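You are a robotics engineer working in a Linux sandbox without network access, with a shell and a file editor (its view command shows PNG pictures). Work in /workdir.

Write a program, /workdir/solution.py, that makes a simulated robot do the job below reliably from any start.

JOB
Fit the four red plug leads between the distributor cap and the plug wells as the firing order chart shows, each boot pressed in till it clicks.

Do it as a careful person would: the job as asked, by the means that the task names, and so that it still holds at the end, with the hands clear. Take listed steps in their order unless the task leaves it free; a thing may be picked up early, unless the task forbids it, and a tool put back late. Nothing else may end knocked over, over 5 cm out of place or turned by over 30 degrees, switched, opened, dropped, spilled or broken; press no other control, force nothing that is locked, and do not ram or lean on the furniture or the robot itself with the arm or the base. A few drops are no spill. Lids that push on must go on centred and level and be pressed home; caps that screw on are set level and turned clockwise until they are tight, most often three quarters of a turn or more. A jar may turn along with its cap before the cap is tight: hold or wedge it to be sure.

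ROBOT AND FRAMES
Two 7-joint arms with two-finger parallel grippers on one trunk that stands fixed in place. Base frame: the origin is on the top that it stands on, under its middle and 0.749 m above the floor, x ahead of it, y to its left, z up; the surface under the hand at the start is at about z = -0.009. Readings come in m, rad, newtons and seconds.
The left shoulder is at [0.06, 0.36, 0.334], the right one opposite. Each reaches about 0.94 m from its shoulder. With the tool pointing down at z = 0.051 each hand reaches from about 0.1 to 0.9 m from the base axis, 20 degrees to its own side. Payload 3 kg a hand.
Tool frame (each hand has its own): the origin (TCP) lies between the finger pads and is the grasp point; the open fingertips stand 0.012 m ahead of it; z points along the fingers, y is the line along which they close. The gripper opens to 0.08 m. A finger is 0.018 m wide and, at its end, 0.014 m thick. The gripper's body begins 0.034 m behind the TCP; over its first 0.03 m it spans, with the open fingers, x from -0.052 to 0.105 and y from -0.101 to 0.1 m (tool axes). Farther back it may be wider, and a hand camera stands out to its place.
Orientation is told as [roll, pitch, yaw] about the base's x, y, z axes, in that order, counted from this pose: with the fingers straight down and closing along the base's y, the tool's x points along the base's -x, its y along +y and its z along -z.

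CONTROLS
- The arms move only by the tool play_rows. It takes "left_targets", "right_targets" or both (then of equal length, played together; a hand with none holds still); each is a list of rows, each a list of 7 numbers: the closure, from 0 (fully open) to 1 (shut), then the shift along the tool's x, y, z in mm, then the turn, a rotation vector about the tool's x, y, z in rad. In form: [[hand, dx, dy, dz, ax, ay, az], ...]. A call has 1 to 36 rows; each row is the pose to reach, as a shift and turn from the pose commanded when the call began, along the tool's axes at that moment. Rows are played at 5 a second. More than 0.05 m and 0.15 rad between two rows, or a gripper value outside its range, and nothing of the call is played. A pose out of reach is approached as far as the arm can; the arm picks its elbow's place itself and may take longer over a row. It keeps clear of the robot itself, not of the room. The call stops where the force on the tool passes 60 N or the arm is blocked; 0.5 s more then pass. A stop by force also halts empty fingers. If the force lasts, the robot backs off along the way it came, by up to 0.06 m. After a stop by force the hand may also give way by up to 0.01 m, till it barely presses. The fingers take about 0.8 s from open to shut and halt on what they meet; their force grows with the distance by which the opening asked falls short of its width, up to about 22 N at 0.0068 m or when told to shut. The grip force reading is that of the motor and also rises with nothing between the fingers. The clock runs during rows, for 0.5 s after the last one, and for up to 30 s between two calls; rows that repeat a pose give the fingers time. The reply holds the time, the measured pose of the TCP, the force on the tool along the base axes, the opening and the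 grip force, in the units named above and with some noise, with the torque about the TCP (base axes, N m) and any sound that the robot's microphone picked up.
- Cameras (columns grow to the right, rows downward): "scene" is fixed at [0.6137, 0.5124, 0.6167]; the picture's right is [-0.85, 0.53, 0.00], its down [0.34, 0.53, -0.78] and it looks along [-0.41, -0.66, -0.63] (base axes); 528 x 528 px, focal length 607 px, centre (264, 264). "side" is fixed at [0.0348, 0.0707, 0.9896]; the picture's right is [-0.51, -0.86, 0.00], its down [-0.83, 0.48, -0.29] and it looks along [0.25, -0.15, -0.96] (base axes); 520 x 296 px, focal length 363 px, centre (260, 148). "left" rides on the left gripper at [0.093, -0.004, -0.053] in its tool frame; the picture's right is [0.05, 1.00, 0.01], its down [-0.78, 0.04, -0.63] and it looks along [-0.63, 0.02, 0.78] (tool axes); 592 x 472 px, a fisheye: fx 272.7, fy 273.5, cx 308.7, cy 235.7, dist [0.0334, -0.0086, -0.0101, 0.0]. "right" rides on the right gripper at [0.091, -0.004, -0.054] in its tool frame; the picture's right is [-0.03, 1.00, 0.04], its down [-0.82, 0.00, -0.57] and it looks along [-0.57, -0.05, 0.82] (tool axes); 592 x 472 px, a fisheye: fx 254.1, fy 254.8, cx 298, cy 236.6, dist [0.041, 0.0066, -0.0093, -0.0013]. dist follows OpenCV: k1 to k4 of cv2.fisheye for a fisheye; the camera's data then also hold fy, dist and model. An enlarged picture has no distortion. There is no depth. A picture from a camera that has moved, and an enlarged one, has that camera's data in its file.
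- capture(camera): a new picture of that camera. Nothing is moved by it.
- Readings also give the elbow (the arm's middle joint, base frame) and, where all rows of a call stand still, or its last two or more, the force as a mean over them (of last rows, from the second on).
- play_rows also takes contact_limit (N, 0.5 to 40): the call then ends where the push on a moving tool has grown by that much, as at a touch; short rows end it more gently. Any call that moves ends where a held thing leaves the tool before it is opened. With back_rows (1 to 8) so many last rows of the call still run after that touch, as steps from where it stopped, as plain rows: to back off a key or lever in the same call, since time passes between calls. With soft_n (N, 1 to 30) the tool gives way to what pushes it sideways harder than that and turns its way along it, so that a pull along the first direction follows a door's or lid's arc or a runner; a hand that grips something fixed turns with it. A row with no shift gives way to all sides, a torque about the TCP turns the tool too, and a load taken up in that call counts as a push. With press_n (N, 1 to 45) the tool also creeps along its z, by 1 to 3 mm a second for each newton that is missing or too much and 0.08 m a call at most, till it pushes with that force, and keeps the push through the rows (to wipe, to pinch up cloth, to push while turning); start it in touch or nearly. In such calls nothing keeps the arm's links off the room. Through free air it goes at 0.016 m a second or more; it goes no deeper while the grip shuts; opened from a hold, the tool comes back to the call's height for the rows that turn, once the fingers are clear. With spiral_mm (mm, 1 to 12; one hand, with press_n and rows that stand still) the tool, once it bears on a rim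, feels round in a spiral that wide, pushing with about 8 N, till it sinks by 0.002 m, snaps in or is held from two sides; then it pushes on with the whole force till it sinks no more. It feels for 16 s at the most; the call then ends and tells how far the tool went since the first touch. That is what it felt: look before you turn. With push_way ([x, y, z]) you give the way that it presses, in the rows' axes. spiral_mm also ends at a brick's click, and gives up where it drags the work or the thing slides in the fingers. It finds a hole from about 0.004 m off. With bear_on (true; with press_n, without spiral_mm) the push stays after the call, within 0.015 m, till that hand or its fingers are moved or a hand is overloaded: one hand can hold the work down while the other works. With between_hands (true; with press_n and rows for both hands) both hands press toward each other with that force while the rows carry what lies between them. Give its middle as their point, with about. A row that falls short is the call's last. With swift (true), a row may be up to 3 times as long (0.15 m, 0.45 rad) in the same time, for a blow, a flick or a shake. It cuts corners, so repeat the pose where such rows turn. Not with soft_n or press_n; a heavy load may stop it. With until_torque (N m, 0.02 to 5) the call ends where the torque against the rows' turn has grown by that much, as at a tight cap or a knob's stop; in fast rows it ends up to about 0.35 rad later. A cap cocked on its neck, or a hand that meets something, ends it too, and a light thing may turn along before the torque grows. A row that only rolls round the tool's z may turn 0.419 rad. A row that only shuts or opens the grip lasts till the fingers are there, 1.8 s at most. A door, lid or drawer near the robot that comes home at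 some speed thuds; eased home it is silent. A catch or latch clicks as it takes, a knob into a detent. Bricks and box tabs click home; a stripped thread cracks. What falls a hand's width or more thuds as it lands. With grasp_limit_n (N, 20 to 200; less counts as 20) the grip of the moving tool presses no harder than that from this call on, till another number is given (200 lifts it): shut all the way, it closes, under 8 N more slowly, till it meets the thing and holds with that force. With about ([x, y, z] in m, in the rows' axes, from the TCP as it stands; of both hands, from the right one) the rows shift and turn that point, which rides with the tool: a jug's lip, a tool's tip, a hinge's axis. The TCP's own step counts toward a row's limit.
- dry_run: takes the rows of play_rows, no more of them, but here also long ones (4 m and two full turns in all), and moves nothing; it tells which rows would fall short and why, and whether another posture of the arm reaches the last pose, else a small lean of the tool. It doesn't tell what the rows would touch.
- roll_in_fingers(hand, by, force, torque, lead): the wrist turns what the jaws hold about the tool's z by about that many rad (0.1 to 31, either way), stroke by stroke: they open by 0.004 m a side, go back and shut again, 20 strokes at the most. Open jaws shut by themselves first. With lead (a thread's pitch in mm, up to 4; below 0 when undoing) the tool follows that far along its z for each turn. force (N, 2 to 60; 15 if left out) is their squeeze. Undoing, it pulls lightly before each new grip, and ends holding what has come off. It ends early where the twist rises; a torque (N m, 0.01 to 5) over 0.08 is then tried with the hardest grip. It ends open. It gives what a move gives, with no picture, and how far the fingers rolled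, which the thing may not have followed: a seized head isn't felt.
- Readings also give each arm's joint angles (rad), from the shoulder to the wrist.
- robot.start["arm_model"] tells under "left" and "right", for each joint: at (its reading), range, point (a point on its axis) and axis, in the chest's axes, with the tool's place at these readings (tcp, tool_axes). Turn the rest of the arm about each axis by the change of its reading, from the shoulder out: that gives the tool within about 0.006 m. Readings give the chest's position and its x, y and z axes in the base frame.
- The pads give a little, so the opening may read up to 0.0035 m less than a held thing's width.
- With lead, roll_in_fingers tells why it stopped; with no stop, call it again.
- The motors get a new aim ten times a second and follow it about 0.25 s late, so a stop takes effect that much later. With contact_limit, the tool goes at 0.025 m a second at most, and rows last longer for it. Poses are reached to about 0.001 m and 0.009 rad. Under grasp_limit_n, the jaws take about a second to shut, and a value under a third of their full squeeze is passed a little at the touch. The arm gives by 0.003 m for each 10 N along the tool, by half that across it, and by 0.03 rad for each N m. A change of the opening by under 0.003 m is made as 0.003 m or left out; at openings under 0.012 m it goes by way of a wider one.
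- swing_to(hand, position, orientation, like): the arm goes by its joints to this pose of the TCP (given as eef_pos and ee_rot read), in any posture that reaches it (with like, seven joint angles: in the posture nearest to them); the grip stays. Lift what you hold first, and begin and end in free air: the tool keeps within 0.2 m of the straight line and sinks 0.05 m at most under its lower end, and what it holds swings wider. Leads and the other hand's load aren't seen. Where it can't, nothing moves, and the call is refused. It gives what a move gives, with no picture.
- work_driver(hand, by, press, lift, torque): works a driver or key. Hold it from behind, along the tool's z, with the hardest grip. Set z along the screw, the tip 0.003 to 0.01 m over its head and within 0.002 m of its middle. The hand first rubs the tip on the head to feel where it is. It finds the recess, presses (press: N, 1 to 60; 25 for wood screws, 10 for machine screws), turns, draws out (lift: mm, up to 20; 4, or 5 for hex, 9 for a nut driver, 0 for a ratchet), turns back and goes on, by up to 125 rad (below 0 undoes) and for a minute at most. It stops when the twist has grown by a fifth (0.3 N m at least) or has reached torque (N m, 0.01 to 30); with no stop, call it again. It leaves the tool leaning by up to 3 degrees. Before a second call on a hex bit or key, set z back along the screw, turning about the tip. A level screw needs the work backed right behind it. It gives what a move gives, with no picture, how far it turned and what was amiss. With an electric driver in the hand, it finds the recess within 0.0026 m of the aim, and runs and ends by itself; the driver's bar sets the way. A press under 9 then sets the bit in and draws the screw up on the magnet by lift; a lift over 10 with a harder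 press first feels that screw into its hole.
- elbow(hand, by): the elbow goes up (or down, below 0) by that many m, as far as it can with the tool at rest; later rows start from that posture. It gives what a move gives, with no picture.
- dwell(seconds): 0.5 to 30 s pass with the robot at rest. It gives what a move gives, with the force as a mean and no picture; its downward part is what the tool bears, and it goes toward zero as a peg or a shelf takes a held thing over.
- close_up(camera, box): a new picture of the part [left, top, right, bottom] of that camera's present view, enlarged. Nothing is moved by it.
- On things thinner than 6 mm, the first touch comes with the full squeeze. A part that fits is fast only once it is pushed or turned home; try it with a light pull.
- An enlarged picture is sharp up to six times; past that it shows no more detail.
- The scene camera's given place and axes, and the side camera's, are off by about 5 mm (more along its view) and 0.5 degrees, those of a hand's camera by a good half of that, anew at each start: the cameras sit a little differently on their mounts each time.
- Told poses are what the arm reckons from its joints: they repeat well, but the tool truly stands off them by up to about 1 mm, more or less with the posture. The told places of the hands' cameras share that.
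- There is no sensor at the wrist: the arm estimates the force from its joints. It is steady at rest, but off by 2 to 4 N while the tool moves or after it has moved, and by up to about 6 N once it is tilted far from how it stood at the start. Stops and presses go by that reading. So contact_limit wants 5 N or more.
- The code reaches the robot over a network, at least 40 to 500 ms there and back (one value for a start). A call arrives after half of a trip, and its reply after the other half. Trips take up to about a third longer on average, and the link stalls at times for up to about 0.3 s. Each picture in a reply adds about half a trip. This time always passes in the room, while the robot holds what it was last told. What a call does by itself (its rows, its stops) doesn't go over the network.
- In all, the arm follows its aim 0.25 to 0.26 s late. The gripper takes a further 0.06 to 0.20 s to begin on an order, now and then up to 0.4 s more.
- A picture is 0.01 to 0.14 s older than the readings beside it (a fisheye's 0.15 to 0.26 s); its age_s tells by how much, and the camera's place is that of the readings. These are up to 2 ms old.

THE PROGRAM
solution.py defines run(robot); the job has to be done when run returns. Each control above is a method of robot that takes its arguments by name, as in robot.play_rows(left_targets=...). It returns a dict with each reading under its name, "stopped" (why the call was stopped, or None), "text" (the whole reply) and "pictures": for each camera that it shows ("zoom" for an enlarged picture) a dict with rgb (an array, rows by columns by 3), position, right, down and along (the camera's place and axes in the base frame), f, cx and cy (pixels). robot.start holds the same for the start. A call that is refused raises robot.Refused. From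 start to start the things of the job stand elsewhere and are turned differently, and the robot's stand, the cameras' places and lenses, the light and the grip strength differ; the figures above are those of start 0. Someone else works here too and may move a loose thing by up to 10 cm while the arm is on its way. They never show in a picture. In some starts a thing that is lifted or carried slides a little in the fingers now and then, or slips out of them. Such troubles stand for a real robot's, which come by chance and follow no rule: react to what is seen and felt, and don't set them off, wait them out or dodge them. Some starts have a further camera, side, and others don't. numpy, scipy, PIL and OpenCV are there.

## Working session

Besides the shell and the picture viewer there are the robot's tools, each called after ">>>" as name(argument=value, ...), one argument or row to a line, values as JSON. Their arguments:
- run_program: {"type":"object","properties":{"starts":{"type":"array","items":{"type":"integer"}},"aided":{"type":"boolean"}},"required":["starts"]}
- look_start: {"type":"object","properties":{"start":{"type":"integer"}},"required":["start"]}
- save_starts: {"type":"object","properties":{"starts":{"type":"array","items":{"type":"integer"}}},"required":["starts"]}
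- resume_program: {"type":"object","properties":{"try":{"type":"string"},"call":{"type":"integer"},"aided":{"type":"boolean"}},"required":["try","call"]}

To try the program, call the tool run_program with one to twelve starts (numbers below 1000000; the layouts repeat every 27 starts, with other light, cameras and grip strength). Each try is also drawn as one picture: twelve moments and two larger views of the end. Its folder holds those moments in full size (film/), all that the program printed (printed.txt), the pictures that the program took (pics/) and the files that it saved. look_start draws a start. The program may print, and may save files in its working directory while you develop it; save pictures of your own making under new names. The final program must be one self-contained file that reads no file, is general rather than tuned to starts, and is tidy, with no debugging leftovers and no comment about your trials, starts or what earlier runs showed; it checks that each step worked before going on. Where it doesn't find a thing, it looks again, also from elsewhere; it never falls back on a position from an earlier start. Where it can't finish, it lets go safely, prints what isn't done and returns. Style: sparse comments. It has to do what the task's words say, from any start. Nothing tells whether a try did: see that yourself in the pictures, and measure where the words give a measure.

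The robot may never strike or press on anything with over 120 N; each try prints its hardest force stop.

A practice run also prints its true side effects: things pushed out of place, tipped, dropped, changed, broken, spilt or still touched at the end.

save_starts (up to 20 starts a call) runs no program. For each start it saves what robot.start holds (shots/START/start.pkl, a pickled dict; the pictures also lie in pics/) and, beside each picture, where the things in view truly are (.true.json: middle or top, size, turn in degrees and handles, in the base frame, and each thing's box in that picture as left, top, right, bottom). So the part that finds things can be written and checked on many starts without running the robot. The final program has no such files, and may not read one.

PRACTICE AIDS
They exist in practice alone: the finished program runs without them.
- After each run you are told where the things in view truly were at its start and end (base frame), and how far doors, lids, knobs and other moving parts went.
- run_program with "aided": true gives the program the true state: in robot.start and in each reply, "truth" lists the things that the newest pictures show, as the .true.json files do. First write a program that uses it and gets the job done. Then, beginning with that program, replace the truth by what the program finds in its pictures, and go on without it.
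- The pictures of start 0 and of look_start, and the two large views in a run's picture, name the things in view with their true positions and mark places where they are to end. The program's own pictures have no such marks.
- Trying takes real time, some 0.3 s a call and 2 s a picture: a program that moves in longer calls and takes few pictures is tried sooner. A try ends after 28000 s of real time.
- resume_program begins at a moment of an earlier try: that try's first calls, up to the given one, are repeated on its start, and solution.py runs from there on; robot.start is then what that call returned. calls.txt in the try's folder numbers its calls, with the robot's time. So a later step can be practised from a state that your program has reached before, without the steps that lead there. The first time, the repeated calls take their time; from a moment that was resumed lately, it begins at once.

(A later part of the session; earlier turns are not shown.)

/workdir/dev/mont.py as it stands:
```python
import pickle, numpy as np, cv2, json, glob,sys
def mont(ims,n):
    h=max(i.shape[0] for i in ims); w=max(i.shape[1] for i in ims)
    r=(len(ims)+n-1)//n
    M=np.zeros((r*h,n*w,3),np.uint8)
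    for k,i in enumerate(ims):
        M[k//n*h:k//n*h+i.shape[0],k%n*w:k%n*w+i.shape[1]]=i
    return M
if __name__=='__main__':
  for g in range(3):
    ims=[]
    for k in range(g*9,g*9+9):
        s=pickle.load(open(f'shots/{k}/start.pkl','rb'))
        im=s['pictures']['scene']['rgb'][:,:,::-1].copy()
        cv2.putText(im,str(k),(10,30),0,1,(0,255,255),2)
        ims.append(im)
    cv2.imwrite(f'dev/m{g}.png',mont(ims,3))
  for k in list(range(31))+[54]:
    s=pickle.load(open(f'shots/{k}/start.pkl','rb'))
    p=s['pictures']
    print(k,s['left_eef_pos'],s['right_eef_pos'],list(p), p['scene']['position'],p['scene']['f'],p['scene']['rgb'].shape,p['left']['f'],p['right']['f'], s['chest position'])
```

```bash
cd /workdir && cat dev/parts/70_plan* dev/parts/50_rig*
```

```text
# ---------------------------------------------------------------- choosing grasps and ways

@dataclass(eq=False)
class Grasp:
    """`held` is where the boot will sit, in tool axes."""
    pose: Pose
    opening: float
    held: Boot
    cost: float

    @property
    def above(self):
        return self.pose.shifted(0.06 * unit(across(UP, self.pose.R[:, 1])))


@dataclass(eq=False)
class Plan:
    hand: str
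    boot: Boot
    grasp: Grasp
    path: np.ndarray
    goal: Pose
    cost: float


def grasp_at(boot, point, way, radius, slant, roll, skew, table):
    """The tool leans by `slant` from the lead's axis, rolled about it; the closing fingers take out the skew."""
    down = turn(roll * way) @ unit(across(-UP + [1e-3, 0, 0], way))
    straighten = turn(skew * down)
    way = straighten @ way
    R = frame(np.cos(slant) * way + abs(np.sin(slant)) * down, np.sign(slant) * way)
    opening = 2 * ((radius + 0.0065) / np.cos(skew) + 0.007 * abs(np.tan(skew)))
    corners = grid([-0.008, 0.008], np.array([-1, 1]) * (opening / 2 + 0.013), [0.012]).reshape(-1, 3) @ R.T
    deepest = (corners @ down).max()
    lifted = (table + 0.0005 - point[2] - corners[:, 2].min()) / max(-down[2], 0.05)
    back = max(deepest - 0.01, lifted)
    if deepest - back < 0.55 * radius:
        return None
    pose = Pose(R, point - back * down)
    held = boot.moved(pose.inverse().then(Pose(straighten, point - straighten @ point)))
    return Grasp(pose, opening, held, 0.5 * abs(roll) + 2 * abs(skew) + 100 * (0.01 - deepest + back))


def hand_costs(rig, hand, poses, openings, margin):
    """What it costs to have the hand at these poses; infinite where it would hit something."""
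    R, p = np.array([pose.R for pose in poses]).transpose(0, 2, 1), np.array([pose.p for pose in poses])[:, None]
    shell, fingers = rig.shell[hand], np.array([finger_spheres(opening) for opening in openings])
    body, tips = p + shell[:, :3] @ R, p + fingers[..., :3] @ R
    body_gap = (np.minimum(rig.room(body), body[..., 2] - rig.stand.table) - shell[:, 3]).min(axis=1)
    tip_gap = (rig.room(tips) - fingers[..., 3]).min(axis=1)
    brush = np.maximum(0, shell[:, 3] + 0.004 - sphere_gap(body, rig.soft)).max(axis=1)
    brush += 3 * np.maximum(0, fingers[..., 3] + 0.004 - sphere_gap(tips, rig.soft)).max(axis=1)
    cost = 40 * brush + ramp(body_gap, 0.012, 0) + 2 * ramp(tip_gap, 0.004, -0.002)
    return np.where((body_gap > margin) & (tip_gap > -0.001), cost, np.inf)


def clear_grasps(rig, hand, grasps):
    grasps = [grasp for grasp in grasps if grasp]
    for height, share in ((0, 1), (0, 0.3), (0.5, 1), (1, 1)):
        if grasps:
            poses = [g.pose.shifted(height * (g.above.p - g.pose.p)) for g in grasps]
            costs = hand_costs(rig, hand, poses, [share * g.opening for g in grasps], 0.003)
            grasps = [Grasp(g.pose, g.opening, g.held, g.cost + c / 2) for g, c in zip(grasps, costs) if c < np.inf]
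    return sorted(grasps, key=lambda grasp: grasp.cost)


def seat_pose(held, hole, heading):
    """The tool pose that has the held boot home in a hole, the fingers pointing along `heading`."""
    R = frame(-UP, heading) @ frame(held.way, [0, 0, 1]).T
    return Pose(R, hole - held.kind.plug * UP - R @ held.tip)


def heading_of(pose):
    return unit(across(pose.R[:, 2], UP))


def waiting_pose(seat, kind):
    return seat.shifted((kind.plug + 0.045) * UP - 0.02 * heading_of(seat))


def seat_options(rig, hand, held, hole):
    """(cost, pose) of the ways to put a held boot home, the best first."""
    angles = np.radians(np.arange(-75, 76, 7.5))
    poses = [seat_pose(held, rig.stand.holes[hole], turn(a * UP) @ rig.stand.back) for a in angles]
    openings = [2 * held.kind.radius + 0.007] * len(poses)
    costs = 0.8 * np.abs(angles - (0.25 if hole < 4 else -0.25))
    for lift, back in ((0, 0), (0.012, 0.025), (held.kind.plug + 0.03, 0.01)):
        moved = [pose.shifted(lift * UP - back * heading_of(pose)) for pose in poses]
        costs += hand_costs(rig, hand, moved, openings, 0) / 2
    return [(costs[k], poses[k]) for k in np.argsort(costs) if costs[k] < np.inf]


def carry_path(rig, hand, start, end, held):
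    """Postures that take a held boot from one posture to another on a gentle arc; None if there are none."""
    arm = rig.arms[hand]
    a, b, share = arm.pose(start), arm.pose(end), np.linspace(0, 1, 5)[:, None]
    spin, bow = turn_of(a.R.T @ b.R), 4 * share * (1 - share)
    load = np.vstack([finger_spheres(0.02), held.balls()])
    seeds = start + share * (end - start)
    for stray, turns in itertools.product((0, 1), (a.R @ turn(share * spin), arm.forward(seeds)[0])):
        detour = (0.02 + 0.4 * abs(b.p[2] - a.p[2])) * UP + stray * rig.random.normal([0.03, 0, 0.05], 0.02)
        q = arm.solve(turns, a.p + share * (b.p - a.p) + bow * detour, seeds, 6)[0]
        fine = np.vstack([np.linspace(u, v, 6) for u, v in zip(q, q[1:])])
        R, p, _, _ = arm.forward(fine)
        turning = norm(turn_of(R[:-1].transpose(0, 2, 1) @ R[1:])).sum()
        if turning > norm(spin) + 1.3 or norm(np.diff(p, axis=0)).sum() > norm(b.p - a.p) + 0.2:
            continue
        carried = p[:, None] + load[:, :3] @ R.transpose(0, 2, 1)
        gap = np.minimum(rig.room(carried), carried[..., 2] - rig.stand.table - 0.01) - load[:, 3]
        if gap.min() > 0.01 and rig.arm_gap(hand, fine).min() > 0:
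            return q
    return None


def working_postures(rig, hand, outer, inner):
    """(cost, posture) for the outer pose, from which the arm can go straight on to the inner one."""
    arm = rig.arms[hand]
    q = rig.postures(hand, outer)[:12]
    further, reached = arm.solve(inner.R, inner.p, q)
    gap = rig.arm_gap(hand, further)
    centres, radii = arm.body(further, np.zeros((0, 4)))
    costs = np.maximum(arm.strain(q), arm.strain(further)) + norm(further - q)
    costs += ramp((rig.room(centres) - radii).min(axis=1), 0.04, 0) + 30 * np.maximum(0, radii - sphere_gap(centres, rig.soft)).max(axis=1)
    return [(costs[k], q[k]) for k in np.flatnonzero(reached & (gap > 0) & (norm(further - q) < 1))]


def best_plan(rig, hand, boot, choices):
    """The cheapest way to carry out one of the choices, each a grasp with its (cost, outer pose, goal) ends."""
    pairs, known = [], {}
    for grasp, ends in choices:
        starts = working_postures(rig, hand, grasp.above, grasp.pose)
        for cost, outer, goal in ends if starts else ():
            key = np.round(np.append(goal.R, goal.p), 3).tobytes()
            if key not in known:
                known[key] = working_postures(rig, hand, outer, goal)
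            pairs += [(grasp.cost + cost + a + b + 0.15 * norm(q - r), grasp, goal, q, r)
                      for (a, q), (b, r) in itertools.product(starts, known[key]) if np.abs(q - r).max() < 4]
    dbg("    ends", [len(v) for v in known.values()], "pairs", len(pairs))
    for cost, grasp, goal, q, r in sorted(pairs, key=lambda pair: pair[0])[:30]:
        path = carry_path(rig, hand, q, r, grasp.held)
        if path is not None:
            return Plan(hand, boot, grasp, path, goal, cost)
    return None


def varied(items, pose_of, count, angle):
    """The first few items whose poses differ."""
    chosen = []
    for item in items:
        pose = pose_of(item)
        if len(chosen) < count and all(norm(turn_of(pose_of(c).R.T @ pose.R)) + 10 * norm(pose_of(c).p - pose.p) > angle
                                       for c in chosen):
            chosen.append(item)
    return chosen


def plan_fitting(rig, hand, boot, hole):
    kind = boot.kind
    point = boot.at(max(kind.plug + 0.0165, 0.4 * kind.plug + 0.6 * kind.body))
    rolls = np.arange(-180, 180, 15) if abs(boot.way[2]) > 0.2 else (0, -8, 8)
    angles = np.radians(list(itertools.product((50, 57, 64), rolls, (0, -15, 15, -30, 30, -45, 45))))
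    grasps = clear_grasps(rig, hand, [grasp_at(boot, point, boot.way, kind.radius, *a, rig.stand.table) for a in angles])
    choices = []
    for grasp in dict.fromkeys(grasps[:3] + varied(grasps, lambda g: g.pose, 7, 0.3)):
        seats = varied(seat_options(rig, hand, grasp.held, hole), lambda option: option[1], 4, 0.25)
        choices.append((grasp, [(cost, waiting_pose(seat, kind), seat) for cost, seat in seats]))
    dbg("  plan", hand, kind.name, boot.tip, "grasps", len(grasps), "seats", [len(c[1]) for c in choices])
    return best_plan(rig, hand, boot, choices)


def resting_places(rig, lead, boot, hole):
    """A few poses on the bench from which the boot can be taken and fitted."""
    stand, kind = rig.stand, boot.kind
    mate = lead.long if boot is lead.short else lead.short
    outward = 1 if kind.name == "short" else -1
    options = []
    for place in grid(np.arange(-0.26, -0.07, 0.02), np.arange(-0.3, 0.42, 0.03), [kind.radius]).reshape(-1, 3):
        middle = stand.pose.world(place)
        span = across(middle - mate.root, UP)
        way = unit(span) if mate.seated else unit(unit(span) + across(boot.way, UP))
        wanted = 0.85 * lead.length if mate.seated else np.clip(norm(span), lead.length + 0.03, lead.length + 0.1)
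        cost = 30 * abs(norm(span) - wanted) + 5 * norm(middle - boot.middle) - outward * way @ stand.pose.R[:, 1]
        if norm(middle - boot.middle) > 0.03 and not (mate.seated and norm(span) > 0.9 * lead.length):
            options.append((cost, Boot(kind, middle + way * (kind.plug + kind.body) / 2, way)))
    grasps = [grasp_at(b, b.middle, b.way, kind.radius, 1.0, 0, 0, stand.table) for _, b in options]
    costs = np.array([cost for cost, _ in options]) + rig.random.uniform(0, 0.5, len(options))
    for shift in np.array([[0, 0, 0], [0.015, 0, 0], [-0.015, 0, 0], [0, 0.02, 0], [0, -0.02, 0]]):
        costs += np.minimum(hand_costs(rig, "left", [g.pose.shifted(shift) for g in grasps], [0.04] * len(grasps), 0.003), 3)
    places = []
    for k in np.argsort(costs)[:12]:
        if len(places) < 3 and any(plan_fitting(rig, hand, options[k][1], hole) for hand in HANDS[::-outward]):
            places.append((costs[k], options[k][1]))
    return places


def plan_shifting(rig, hand, lead, boot, places):
    """Take the boot any way round, or else its cable, and lay it at one of the places."""
    table = rig.stand.table
    line = lead.line if boot is lead.short else lead.line[::-1]
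    holds = [(0, boot.middle, boot.way, boot.kind.radius)]
    holds += [(1.5 + 0.12 * k, line[k - 1:k + 2].mean(axis=0), unit(line[k - 2] - line[k + 2]), CABLE_RADIUS)
              for k in range(2, len(line) - 3, 3)]
    grasps = []
    for cost, point, way, radius in holds:
        rolls = (0, -20, 20, -40, 40) if point[2] > table + 0.018 else (0,)
        for slant, roll, skew in np.radians(list(itertools.product((52, 70, 90, -70, 110, 128, -90, -110, -128),
                                                                  rolls, (0, -25, 25, -50, 50)))):
            grasp = grasp_at(boot, np.maximum(point, [-9, -9, table + radius]), way, radius, slant, roll, skew, table)
            if grasp:
                grasp.cost += cost + abs(np.cos(slant)) * (3 if cost else 0.5)
                grasps.append(grasp)
    choices = []
    for grasp in varied(clear_grasps(rig, hand, grasps), lambda g: g.pose, 8, 0.7):
        ends = []
        for cost, place in places:
            lying = grasp.held.moved(grasp.pose)
            full = frame(place.way, UP) @ frame(lying.way, -grasp.pose.R[:, 2]).T
            for share in (1, 0.5):
                R = turn(share * turn_of(full)) @ grasp.pose.R
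                goal = Pose(R, place.middle - R @ grasp.held.middle)
                goal.p[2] = table + 0.004 - (finger_spheres(0.03)[:, :3] @ R.T)[:, 2].min() + 0.0045
                extra = hand_costs(rig, hand, [goal], [0.03], 0.003)[0]
                if extra < np.inf:
                    ends.append((cost + extra + (1 - share) * 2 * norm(turn_of(full)), goal.shifted(0.05 * UP), goal))
        choices.append((grasp, sorted(ends, key=lambda end: end[0])[:3]))
    dbg("  shift", hand, len(grasps), [len(c[1]) for c in choices])
    return best_plan(rig, hand, boot, choices)


# ---------------------------------------------------------------- moving and looking

class Rig:
    """The robot, with what is known of the room around it."""

    def __init__(self, robot):
        self.robot, self.reading = robot, robot.start
        chest = Pose(np.array(robot.start["chest axes"], float).T, np.array(robot.start["chest position"]))
        self.arms = {h: Arm(robot.start["arm_model"][h], chest) for h in HANDS}
        self.closure = {h: 0.0 for h in HANDS}
        self.white = {h: np.ones(3, np.float32) for h in HANDS}
        self.trim = {h: Pose(np.eye(3), np.zeros(3)) for h in HANDS}
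        self.lens = {h: View(robot.capture(camera=h)["pictures"][h], h) for h in HANDS}
        self.told_mount = {h: self.pose(h).inverse().then(self.lens[h].pose) for h in HANDS}
        self.shell = {h: hand_spheres(self.told_mount[h].p) for h in HANDS}
        self.random = np.random.default_rng(0)
        self.stand = None
        self.hard = self.soft = np.zeros((0, 4))
        self.sounds = ""

    def pose(self, hand):
        R = Rotation.from_euler("xyz", self.reading[hand + "_ee_rot"]).as_matrix() @ TOOL_DOWN
        return Pose(R, np.array(self.reading[hand + "_eef_pos"], float))

    def joints(self, hand):
        return np.array(self.reading[hand + "_joint angles"], float)

    def width(self, hand):
        return self.reading[hand + "_width"]

    def mount(self, hand):
        return self.told_mount[hand].then(self.trim[hand])

    def take(self, reply):
        self.reading = reply
        self.sounds += "".join(line for line in reply["text"].splitlines() if line.startswith("heard"))
        if "out of reach" in reply["text"]:
            raise Trouble("a pose was out of reach")
        return reply["stopped"]

    def rows(self, hand, poses):
        now = self.pose(hand)
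        return [[self.closure[hand], *(1000 * now.local(p.p)).tolist(), *turn_of(now.R.T @ p.R).tolist()]
                for p in poses]

    def play(self, hand, poses, **options):
        for k in range(0, len(poses), 36):
            stopped = self.take(self.robot.play_rows(**{hand + "_targets": self.rows(hand, poses[k:k + 36])}, **options))
            if stopped:
                return stopped
        return None

    def slide(self, hand, *goals, step=0.02, **options):
        poses = [pose for a, b in zip((self.pose(hand),) + goals, goals) for pose in a.line_to(b, step, 0.1)]
        return self.play(hand, poses + poses[-1:], **options)

    def can_slide(self, hand, *goals):
        q = [self.joints(hand)]
        for a, b in zip((self.pose(hand),) + goals, goals):
            for pose in a.line_to(b, 0.02, 0.1):
                solved, reached = self.arms[hand].solve(pose.R, pose.p, q[-1])
                if not reached[0] or norm(solved[0] - q[-1]) > 0.6:
                    return False
                q.append(solved[0])
        gaps = self.arm_gap(hand, np.array(q))
        return gaps.min() > min(0.003, gaps[0] - 0.002)

    def grip(self, hand, opening):
        self.closure[hand] = float(np.clip(1 - opening / 0.08, 0, 1))
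        self.play(hand, [self.pose(hand)] * 2)
        return self.width(hand)

    def balls(self, hand):
        shape = np.vstack([finger_spheres(self.width(hand)), self.shell[hand]])
        centres, radii = self.arms[hand].body(self.joints(hand), shape)
        centres[0, :len(shape)] = self.pose(hand).world(shape[:, :3])
        return np.column_stack([centres[0], radii])

    def view(self, hand, data):
        view = View(data, hand)
        view.rgb /= self.white[hand]
        view.pose = view.pose.then(self.trim[hand])
        view.robot = np.vstack([self.balls(h) for h in HANDS])
        return view

    def look(self, hand):
        return self.view(hand, self.robot.capture(camera=hand)["pictures"][hand])

    def zoom(self, hand, point, radius):
        """An enlarged picture of what lies within that radius of a point."""
        lens = self.lens[hand]
        lens.pose = self.pose(hand).then(self.mount(hand))
        half = np.clip(lens.f[0] * np.arctan(radius / norm(point - lens.pose.p)) / 1.1, 45, 145)
        middle = np.clip(lens.project(point), half, np.array(lens.rgb.shape[1::-1]) - half)
        box = np.round([*(middle - half), *(middle + half)]).astype(int).tolist()
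        return self.view(hand, self.robot.close_up(camera=hand, box=box)["pictures"]["zoom"])

    def room(self, points):
        """Distance to whatever does not give way, the bench top aside."""
        shoulders = [arm.points[0] for arm in self.arms.values()]
        return np.min([robot_distance(points, shoulders), stand_distance(points, self.stand),
                       backdrop_distance(points, self.stand), sphere_gap(points, self.hard)], axis=0)

    def arm_gap(self, hand, q, floor=0.0):
        """Least room between the arm, fingers aside, and anything rigid but the other arm."""
        centres, radii = self.arms[hand].body(q, self.shell[hand])
        large = radii > 0.03
        gap = np.minimum(self.room(centres) - 0.005 * large,
                         centres[..., 2] - self.stand.table - np.where(large, 0.03, floor)) - radii
        own = norm(centres[:, ~large, None] - centres[:, None, -7:]) - radii[-7:] - radii[~large, None]
        return np.minimum(gap.min(axis=1), own.min(axis=(1, 2)) - 0.01)

    def free_gaps(self, hand, q):
        """Least room of the whole arm to anything rigid, and to the cables."""
        fingers = finger_spheres(self.width(hand))
        centres, radii = self.arms[hand].body(q, np.vstack([fingers, self.shell[hand]]))
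        tips = centres[:, :len(fingers)]
        own = np.minimum(self.room(tips) - fingers[:, 3], tips[..., 2] - self.stand.table - 0.035)
        other = sphere_gap(centres, self.balls(other_hand(hand)), 0.3) - radii - 0.025
        return np.column_stack([np.min([self.arm_gap(hand, q, 0.03), own.min(axis=1), other.min(axis=1)], axis=0),
                                (sphere_gap(centres, self.soft) - radii).min(axis=1)])

    def postures(self, hand, goal, count=75):
        """Different postures that reach a pose without touching anything rigid, the easiest first."""
        arm, now = self.arms[hand], self.joints(hand)
        seeds = np.vstack([now, now + self.random.normal(0, 0.5, (count // 3, 7)),
                           self.random.uniform(arm.low, arm.high, (count, 7)) * [0.6, 1, 0.6, 1, 0.9, 1, 1]])
        q, reached = arm.solve(goal.R, goal.p, seeds)
        q = q[reached]
        q = q[self.arm_gap(hand, q) > 0]
        q = q[np.argsort(arm.strain(q) + 0.1 * norm(q - now))]
        return q[[k for k in range(len(q)) if norm(q[:k] - q[k]).min(initial=9) > 0.25]]

    def route(self, hand, goals):
        """Joint postures that lead through free air to one of the goals."""
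        arm, start = self.arms[hand], self.joints(hand)

        def clear(a, b):
            gaps = self.free_gaps(hand, np.linspace(a, b, int(np.abs(b - a).max() / 0.04) + 3))
            return np.all(gaps >= np.minimum(0.012, gaps[[0, -1]].min(axis=0) - 0.002))

        for goal in goals[:4]:
            if clear(start, goal):
                return [goal]
        for spread in (0.3, 0.5, 0.8):
            for goal in goals[:6]:
                share = self.random.uniform(0, 1, (60, 1))
                nodes = start + share * (goal - start) + self.random.normal(0, spread, (60, 7))
                nodes = np.clip(nodes, arm.low + 0.15, arm.high - 0.15)
                nodes = nodes[self.free_gaps(hand, nodes).min(axis=1) > 0.025]
                nodes = nodes[np.argsort(norm(nodes - start) + norm(nodes - goal))][:12]
                first = [k for k, node in enumerate(nodes) if clear(start, node)]
                last = [k for k, node in enumerate(nodes) if clear(node, goal)]
                for i, j in sorted(itertools.product(first, last), key=lambda ij: (ij[0] != ij[1], sum(ij)))[:12]:
                    if i == j or clear(nodes[i], nodes[j]):
                        return [nodes[i], nodes[j], goal][i == j:]
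        raise Trouble("no free way for the %s arm" % hand)

    def swing(self, hand, q, depth=2):
        arm, start = self.arms[hand], self.joints(hand)
        track = arm.forward(np.linspace(start, q, 12))[1]
        bulge = norm(track - np.linspace(track[0], track[-1], 12)).max()
        if depth == 0 or (bulge < 0.15 and track[:, 2].min() > min(track[0, 2], track[-1, 2]) - 0.04):
            goal = arm.pose(q)
            angles = Rotation.from_matrix(goal.R @ TOOL_DOWN).as_euler("xyz")
            try:
                reply = self.robot.swing_to(hand=hand, position=goal.p.tolist(), orientation=angles.tolist(),
                                            like=q.tolist())
            except self.robot.Refused as refusal:
                if depth == 0:
                    raise Trouble("a move was refused: %s" % refusal)
            else:
                if self.take(reply):
                    raise Trouble("a move was stopped: %s" % reply["stopped"])
                return
        self.swing(hand, (start + q) / 2, depth - 1)
        self.swing(hand, q, depth - 1)

    def follow(self, hand, route):
        for q in route:
            self.swing(hand, q)

    def park(self, hand):
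        place = np.array([0.33, 0.58 if hand == "left" else -0.58, 0.44])
        if norm(self.pose(hand).p - place) > 0.03:
            self.follow(hand, self.route(hand, self.postures(hand, Pose(TOOL_DOWN, place))))

    def peer(self, hand, eye, target, right=(0, 1, 0), dip=0.3):
        """Bring the camera to `eye`, or near it, with the target just clear of the fingers."""
        for stray in np.linspace(0, 1, 16):
            place = eye + stray * self.random.normal([0, 0, 0.03], [0.06, 0.08, 0.03])
            axes = frame(target - place, right) @ turn([0, 0, stray * self.random.normal(0, 0.6)]) @ turn([-dip, 0, 0])
            q = self.postures(hand, Pose(axes, place).then(self.mount(hand).inverse()))
            try:
                route = self.route(hand, q[self.free_gaps(hand, q).min(axis=1) > 0.02])
            except Trouble:
                continue
            self.follow(hand, route)
            return True
        return False
```

```bash
cd /workdir && cat dev/parts/20_see* dev/common.py
```

```text
# ---------------------------------------------------------------- cables

CABLE_RADIUS = 0.0035
RIDGE_SCALES = np.array([1.6, 2.6, 4.2, 6.8])


def fused(wide, enlarged):
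    """One picture with the field of the first and the detail of the second."""
    axes = dict(zip(("right", "down", "along"), wide.pose.R.T))
    view = View(dict(axes, rgb=0, position=wide.pose.p, f=400, cx=420, cy=350, model="fisheye", dist=[0]), wide.camera)
    points = view.pose.p + view.rays(grid(np.arange(640), np.arange(840))[..., ::-1])
    pixels = enlarged.project(points)
    view.rgb = np.where(enlarged.shows(pixels)[..., None], sample(enlarged.rgb, pixels), wide.colours(points))
    view.robot = wide.robot
    return view


def unhidden(view):
    """Mask of the pixels that the robot does not cover."""
    rows, columns = view.rgb.shape[:2]
    pixels = grid(np.arange(3.5, rows, 8), np.arange(3.5, columns, 8))[..., ::-1]
    centres, radii = view.robot[:, :3] - view.pose.p, view.robot[:, 3]
    ahead = norm(centres) > radii + 0.015
    covered = view.rays(pixels) @ centres[ahead].T > np.sqrt(norm(centres[ahead]) ** 2 - radii[ahead] ** 2)
    return cv2.resize(np.float32(view.shows(pixels) & ~covered.any(axis=-1)), (columns, rows))


def features(view):
    """Channels that are high on rubber, on brass, on red cable and wherever the view is free."""
    if view.maps is None:
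        r, g, b = np.moveaxis(view.rgb, -1, 0)
        light = view.rgb.max(axis=-1) + 1.5 * np.maximum(0, blur(g - (r + b) / 2, 1))
        brass = 0.85 * g - b - 0.5 * np.maximum(0, r - 1.35 * g) - np.maximum(0, g - r)
        view.maps = np.dstack([-light, np.maximum(brass, 0), np.maximum(r - 1.2 * np.maximum(g, b), 0) / 3, unhidden(view)])
    return view.maps


def ridges(view):
    """How much each pixel looks like the middle of a red cable, at four apparent widths; -1 where hidden."""
    if view.ridges is None:
        red, free = features(view)[..., 2], features(view)[..., 3]
        layers = []
        for sigma in RIDGE_SCALES:
            smooth = blur(red, sigma)
            xx, yy, xy = (cv2.Sobel(smooth, -1, *order) / 4 for order in ((2, 0), (0, 2), (1, 1)))
            bend = sigma ** 2 * (np.hypot((xx - yy) / 2, xy) - (xx + yy) / 2)
            layers.append(np.where(free > 0.9, np.tanh(np.maximum(bend, 0) / 11) * ramp(red, 8, 20), -1))
        view.ridges = np.dstack(layers).astype(np.float32)
    return view.ridges


def cable_seen(view, points):
    values = sample(ridges(view) + 1, view.project(points)) - 1
    size = 0.65 * CABLE_RADIUS * view.f[0] / norm(points - view.pose.p)
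    layer = np.searchsorted(np.sqrt(RIDGE_SCALES[1:] * RIDGE_SCALES[:-1]), size)
    return np.take_along_axis(values, layer[..., None], axis=-1)[..., 0]


def cable_score(views, points):
    values = np.array([cable_seen(view, points) for view in views])
    return np.maximum(values, 0).sum(axis=0) / np.maximum(np.sum(values >= 0, axis=0), 0.6 * len(views))


def thinned(points, cell):
    """Indices of the first point in each cell of space, in their order."""
    return np.sort(np.unique(np.floor(points / cell).astype(np.int64) @ [1, 1 << 16, 1 << 32], return_index=True)[1])


def cable_cloud(views, stand):
    """Points on the cables' middle lines."""
    heights = stand.table + np.arange(0.001, 0.33, 0.0025)
    found, scores = [], []
    for view in views:
        ridge = ridges(view)[..., :3].max(axis=-1)
        pixels = np.argwhere((ridge > 0.5) & (ridge > ndimage.maximum_filter(ridge, 3) - 0.02))[::3, ::-1]
        rays = view.rays(pixels)
        rays = rays[rays[:, 2] < -0.3]
        points = view.pose.p + rays[:, None] * ((heights - view.pose.p[2]) / rays[:, 2:])[..., None]
        misses = np.zeros(points.shape[:2])
        for other in views:
            alive = misses < 2
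            misses[alive] += np.abs(cable_seen(other, points[alive])) < 0.1 if alive.any() else 0
        score = np.zeros(points.shape[:2])
        if np.any(misses < 2):
            score[misses < 2] = cable_score(views, points[misses < 2])
        found.append(points[np.arange(len(points)), score.argmax(axis=1)])
        scores.append(score.max(axis=1))
    found, scores = np.vstack(found), np.concatenate(scores)
    found = found[np.argsort(-scores)[:np.sum(scores > 0.55)]]
    found = found[stand_distance(found, stand) > 0.001]
    found = found[thinned(found, 0.003)]
    return found[cKDTree(found).query_ball_point(found, 0.012, return_length=True) > 3]


# ---------------------------------------------------------------- boots

@dataclass
class Kind:
    """A boot's outline, as radii at distances from its tip: chamfer, plug, body and cone."""
    name: str
    chamfer: float
    plug: float
    body: float
    length: float
    plug_radius: float
    radius: float
    root_radius: float

    def scaled(self, s):
        return Kind(self.name, *(s * v for v in list(vars(self).values())[1:]))


SHORT = Kind("short", 0.0018, 0.012, 0.034, 0.044, 0.0035, 0.0078, 0.0042)
LONG = Kind("long", 0.002, 0.03, 0.06, 0.07, 0.007, 0.01, 0.0048)


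@dataclass(eq=False)
class Boot:
    """`way` points from the cable to the tip."""
    kind: Kind
    tip: np.ndarray
    way: np.ndarray
    score: float = 0.0
    hole: int = None

    @property
    def seated(self):
        return self.hole is not None

    def at(self, distance):
        return self.tip - np.multiply.outer(distance, self.way)

    @property
    def root(self):
        return self.at(self.kind.length)

    @property
    def middle(self):
        return self.at((self.kind.plug + self.kind.body) / 2)

    def balls(self):
        k = self.kind
        plug = np.linspace(k.plug_radius, k.plug, 4)
        body = np.linspace(k.plug + 0.004, k.body, 6)
        return np.vstack([spheres(self.at(plug), k.plug_radius), spheres(self.at(body), k.radius)])

    def moved(self, pose):
        return Boot(self.kind, pose.world(self.tip), pose.R @ self.way, self.score)


def outline(kind, tips, ways, eye, margin):
    """Points just inside and outside the edges that boots show to an eye, and the channel that tells them apart."""
    k = kind
    ahead = np.sum((tips - eye) * ways, axis=1)[:, None]
    toward = across(eye - tips, ways)
    reach = np.maximum(norm(toward), 1e-3)[:, None]
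    toward = toward / reach
    sideways = np.cross(ways, toward)
    plug = int(k.name == "short")
    slope = (k.root_radius - k.radius) / (k.length - k.body)
    sides = [(t, k.plug_radius, 0, plug) for t in np.linspace(1.5 * k.chamfer, 0.75 * k.plug, 4 - plug)]
    sides += [(t, k.radius, 0, 0) for t in np.linspace(k.plug + 0.001, k.body - 0.001, 5)]
    sides += [((k.body + k.length) / 2, (k.radius + k.root_radius) / 2, slope, 0), (k.length + 0.006, CABLE_RADIUS, 0, 2)]
    edges = [(t, r, np.clip((r + m * (ahead - t)) / reach, -1, 1), 0, 1, channel) for t, r, m, channel in sides]
    behind = np.sign(ahead - k.plug)
    blunt = np.abs(ahead) > reach
    edges += [(k.chamfer * blunt, k.plug_radius - k.chamfer * ~blunt, np.sign(ahead) * c, -1, 0, plug) for c in (0.99, 0.85)]
    edges += [(k.plug, k.radius, behind * (0.5 + 0.2 * plug), -1, 0.3, 0)]
    edges += [(k.length, k.root_radius, c + 0 * ahead, -1, 0, 2) for c in (0.99, 0.93)]
    edges += [(k.plug, np.where(behind > 0, k.radius, k.plug_radius), 0.98 + 0 * ahead, 1, 0, 1)] * plug
    t, r, cos, along, out, channel = (np.hstack([np.broadcast_to(v, ahead.shape) for v in column] * 2)[..., None]
                                      for column in zip(*edges))
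    sin = np.sqrt(1 - cos ** 2) * np.repeat([1, -1], len(edges))[:, None]
    radial = cos * toward[:, None] + sin * sideways[:, None]
    points = tips[:, None] - t * ways[:, None] + r * radial
    step = margin * (out * radial - along * ways[:, None])
    return np.stack([points - step, points + step]), channel[0, :, 0]


def boot_scores(views, kind, tips, ways, margin):
    total = count = 0
    for view in views:
        sigma = max(0.7, round(0.6 * margin * view.f[0] / np.median(norm(tips - view.pose.p))))
        if sigma not in view.soft:
            view.soft[sigma] = blur(features(view), sigma)
        points, channel = outline(kind, tips, ways, view.pose.p, margin)
        values = sample(view.soft[sigma], view.project(points))
        inner, outer = values[:, :, np.arange(len(channel)), channel]
        contrast = np.maximum((inner - outer) / (np.abs(inner - outer) + 6), -0.3)
        contrast = np.where(channel == 0, np.minimum(contrast, ramp(inner, -130, -80)), contrast)
        contrast -= (channel != 2) * ramp(values[0, ..., 2], 15, 35) * 0.5
        free = values[..., 3].min(axis=0)
        total = total + np.mean(free * contrast + (1 - free) * 0.1, axis=1)
        count = count + np.mean(free + (1 - free) * 0.3, axis=1)
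    return total / count


def best_views(views, point, count):
    def merit(view):
        return sample(features(view), view.project(point))[3] * view.f[0] / norm(point - view.pose.p)

    return sorted(views, key=merit)[-count:]


def fit_boot(views, boot, shift, tilt, margins=(0.003, 0.002, 0.0013, 0.0013), tries=150):
    """The pose near a guess that best matches the pictures; shift and tilt are the spreads searched, per axis."""
    random = np.random.default_rng(1)
    half = boot.kind.length / 2
    mean = np.concatenate([boot.at(half), boot.way])
    root = np.diag(np.concatenate([np.broadcast_to(shift, 3), np.broadcast_to(tilt, 3)]))
    covariance = root @ root
    for margin in np.repeat(margins, 2):
        x = np.vstack([mean, random.multivariate_normal(mean, covariance, tries)])
        x[:, 3:] = unit(x[:, 3:])
        scores = boot_scores(views, boot.kind, x[:, :3] + half * x[:, 3:], x[:, 3:], margin)
        best = x[np.argsort(-scores)[:12]]
        covariance = 0.85 * (best - mean).T @ (best - mean) / len(best) + 0.1 * covariance
        mean, tries = best.mean(axis=0), min(tries, 150)
    way = unit(mean[3:])
    tip = mean[:3] + half * way
    return Boot(boot.kind, tip, way, boot_scores(views, boot.kind, tip[None], way[None], margins[-1])[0])


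def find_boots(views, cloud, kinds, known):
    """The boots at the cables' ends, other than the known ones."""
    tree = cKDTree(cloud)
    roots = cloud[thinned(cloud, 0.005)]
    ways = np.array([np.linalg.svd(cloud[near] - cloud[near].mean(axis=0), full_matrices=False)[2][0]
                     for near in tree.query_ball_point(roots, 0.016)])
    roots, ways = np.repeat(np.vstack([roots, roots]), 40, axis=0), np.repeat(np.vstack([ways, -ways]), 40, axis=0)
    random = np.random.default_rng(2)
    roots = roots + ways * random.uniform(0, 0.007, (len(ways), 1))
    ways = unit(ways + random.normal(0, 0.2, ways.shape))
    cores = roots[:, None] + ways[:, None] * np.array([[0.006], [0.016], [0.028]])
    values = np.array([sample(features(view), view.project(cores)) for view in views])
    light = np.sum(np.minimum(-values[..., 0], 110) * values[..., 3], axis=(0, 2)) + 110
    keep = np.argsort(light / (values[..., 3].sum(axis=(0, 2)) + 1))[:2500]
    roots, ways = roots[keep], ways[keep]
    candidates = []
    for kind in kinds:
        tips = roots + kind.length * ways
        scores = boot_scores(views, kind, tips, ways, 0.003)
        for boot in known:
            scores[norm(roots - boot.root) < 0.012] = -1
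        for _ in range(10):
            k = scores.argmax()
            if scores[k] < 0.15:
                break
            near = best_views(views, tips[k], 5)
            fan = unit(ways[k] + random.normal(0, 0.15, (500, 3)))
            ends = roots[k] + random.normal(0, 0.0015, fan.shape) + kind.length * fan
            best = boot_scores(near, kind, ends, fan, 0.003).argmax()
            candidates.append(fit_boot(near, Boot(kind, ends[best], fan[best]), 0.002, 0.08))
            scores[norm(roots - roots[k]) + 0.02 * norm(ways - ways[k]) < 0.022] = -1
    boots = []
    for boot in sorted(candidates, key=lambda boot: -boot.score):
        others = known + boots
        apart = all(sphere_gap(boot.balls()[:, :3], other.balls()).min() > 0 for other in others)
        if boot.score > 0.3 and apart and sum(other.kind.name == boot.kind.name for other in others) < 4:
            boots.append(boot)
    return boots


# ---------------------------------------------------------------- whole leads

STEP = 0.008


@dataclass(eq=False)
class Lead:
    short: Boot
    long: Boot
    line: np.ndarray

    @property
    def length(self):
        return norm(np.diff(self.line, axis=0)).sum()


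def follow_cable(views, start, ends, boots):
    """Smooth lines along red cable from one boot to any of the others, as (end, cost, line)."""
    random = np.random.default_rng(3)
    cover = np.vstack([boot.balls() for boot in boots])
    lines, ways, costs, arrivals = start.root[None, None], -start.way[None], np.zeros(1), []
    for _ in range(int(0.52 / STEP)):
        parent = random.integers(0, len(ways), 5000)
        new = unit(ways[parent] + random.normal(0, 0.2, (len(parent), 3)))
        points = lines[parent, -1] + STEP * new
        miss = 1 - ramp(cable_score(views, points), 0.15, 0.75)
        miss *= np.where(sphere_gap(points, cover) < 0.008, 0.5, 1)
        total = costs[parent] + miss + 1.5 * norm(new - ways[parent]) ** 2
        keep = np.argsort(total)
        keep = keep[thinned(points[keep] + 0.012 * new[keep], 0.004)[:250]]
        lines, ways, costs = np.hstack([lines[parent[keep]], points[keep, None]]), new[keep], total[keep]
        for k, end in enumerate(ends):
            off = lines[:, -1] - end.root
            final = costs + (norm(across(off, end.way)) / 0.004) ** 2 + 3 * norm(ways - end.way) ** 2
            final[norm(off) > STEP] = np.inf
            if final.min() < np.inf:
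                arrivals.append((k, final.min(), np.vstack([lines[final.argmin(), :-1], end.root])))
    return arrivals


def link_boots(views, boots, length=None):
    """Pair short and long boots along their cables, which are all of one length."""
    shorts, longs = ([boot for boot in boots if boot.kind.name == name] for name in ("short", "long"))
    options = [(i, j, cost / len(line), Lead(short, longs[j], line)) for i, short in enumerate(shorts)
               for j, cost, line in follow_cable(views, short, longs, boots)]
    if not options:
        return []
    if length is None:
        clearest = {i: lead.length for i, _, _, lead in sorted(options, key=lambda option: -option[2])}
        length = np.median(list(clearest.values()))
    costs, leads = np.ones((len(shorts), len(longs))), {}
    for i, j, cost, lead in options:
        cost += 0.1 * ((lead.length - length) / 0.025) ** 2
        if cost < costs[i, j]:
            costs[i, j], leads[i, j] = cost, lead
    dbg('links', costs.round(2).tolist(), length)
    return [leads[pair] for pair in zip(*linear_sum_assignment(costs)) if costs[pair] < 0.7]
import glob,pickle,sys,os,time
sys.path.insert(0,'/workdir/dev')
from mont import mont
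for f in sorted(glob.glob('/workdir/dev/parts/*.py')): exec(compile(open(f).read(),f,'exec'))
np.set_printoptions(precision=4,suppress=True,linewidth=170)
def save(name,ims,n):
    out=[]
    for i in ims:
        i=np.clip(i,0,255).astype(np.uint8)
        out.append(np.dstack([i]*3) if i.ndim==2 else i[:,:,::-1])
    cv2.imwrite('/workdir/dev/'+name+'.png',mont(out,n))
import zlib
def dbg(*a): print(*a)
def load(d):
    calls=[];start=None
    for f in sorted(glob.glob(d+'/rec*.bin')):
        s,c=pickle.loads(zlib.decompress(open(f,'rb').read())); start=start or s; calls+=c
    return start,calls
def _obj(o):
    if isinstance(o,list): return [_obj(v) for v in o]
    if isinstance(o,dict):
        d={k:_obj(v) for k,v in o.items()}
        if '_cls' in d:
            x=object.__new__(globals()[d.pop('_cls')])
            if 'rgb' in d: d.update(rgb=d['rgb'].astype(np.float32),maps=None,ridges=None,soft={})
            vars(x).update(d); return x
        return d
    return o
def kept(f): return _obj(pickle.loads(zlib.decompress(open(f,'rb').read())))
def keep(*a): pass
def overlay(v,b,size=220,R=.055):
    c=b.at(b.kind.length/2); A=frame(c-v.pose.p,v.pose.R[:,0]); g=np.linspace(-R,R,size)
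    im=v.colours(c+grid(g,g)[...,::-1]@A[:,:2].T); im=np.ascontiguousarray(255*(np.clip(im,0,255)/255)**.6)
    p,ch=outline(b.kind,b.tip[None],b.way[None],v.pose.p,0)
    q=(p[0,0]-v.pose.p)@A; q=q[:,:2]/q[:,2:]*norm(c-v.pose.p)
    for (x,y),k in zip((q/R+1)/2*(size-1),ch): cv2.circle(im,(int(round(x)),int(round(y))),1,[(0,255,0),(0,0,255),(255,255,255)][k],-1)
    return im
class FakeRobot:
    def __init__(s,d):
        s.start,s.calls=load(d); s.k=0
    def capture(s,camera): return s.calls[camera=='right'][2]
def fake_rig(d,S):
    rig=Rig(FakeRobot(d)); rig.stand=S; rig.reading=dict(rig.reading)
    for h,y in(('left',.58),('right',-.58)):
        q,ok=rig.arms[h].solve(TOOL_DOWN,np.array([.33,y,.44]),np.array([-.3,-.7,-.28,2.45,-.18,1.4,-.5]))
        rig.reading.update({h+'_joint angles':q[0],h+'_eef_pos':[.33,y,.44],h+'_ee_rot':[0,0,0]})
    return rig
def describe(p,S):
    g=p.grasp; y=g.pose.R[:,1]; h=S.pose.R.T@heading_of(p.goal)
    return '%s c%.1f g%.1f sl%d ro%d sk%d az%d'%(p.hand[0],p.cost,g.cost,round(np.degrees(np.arccos(g.held.way[2]))),round(np.degrees(np.arcsin(y[2]))),round(np.degrees(np.arcsin(y@p.boot.way))),round(np.degrees(np.arctan2(h[1],h[0]))))
```

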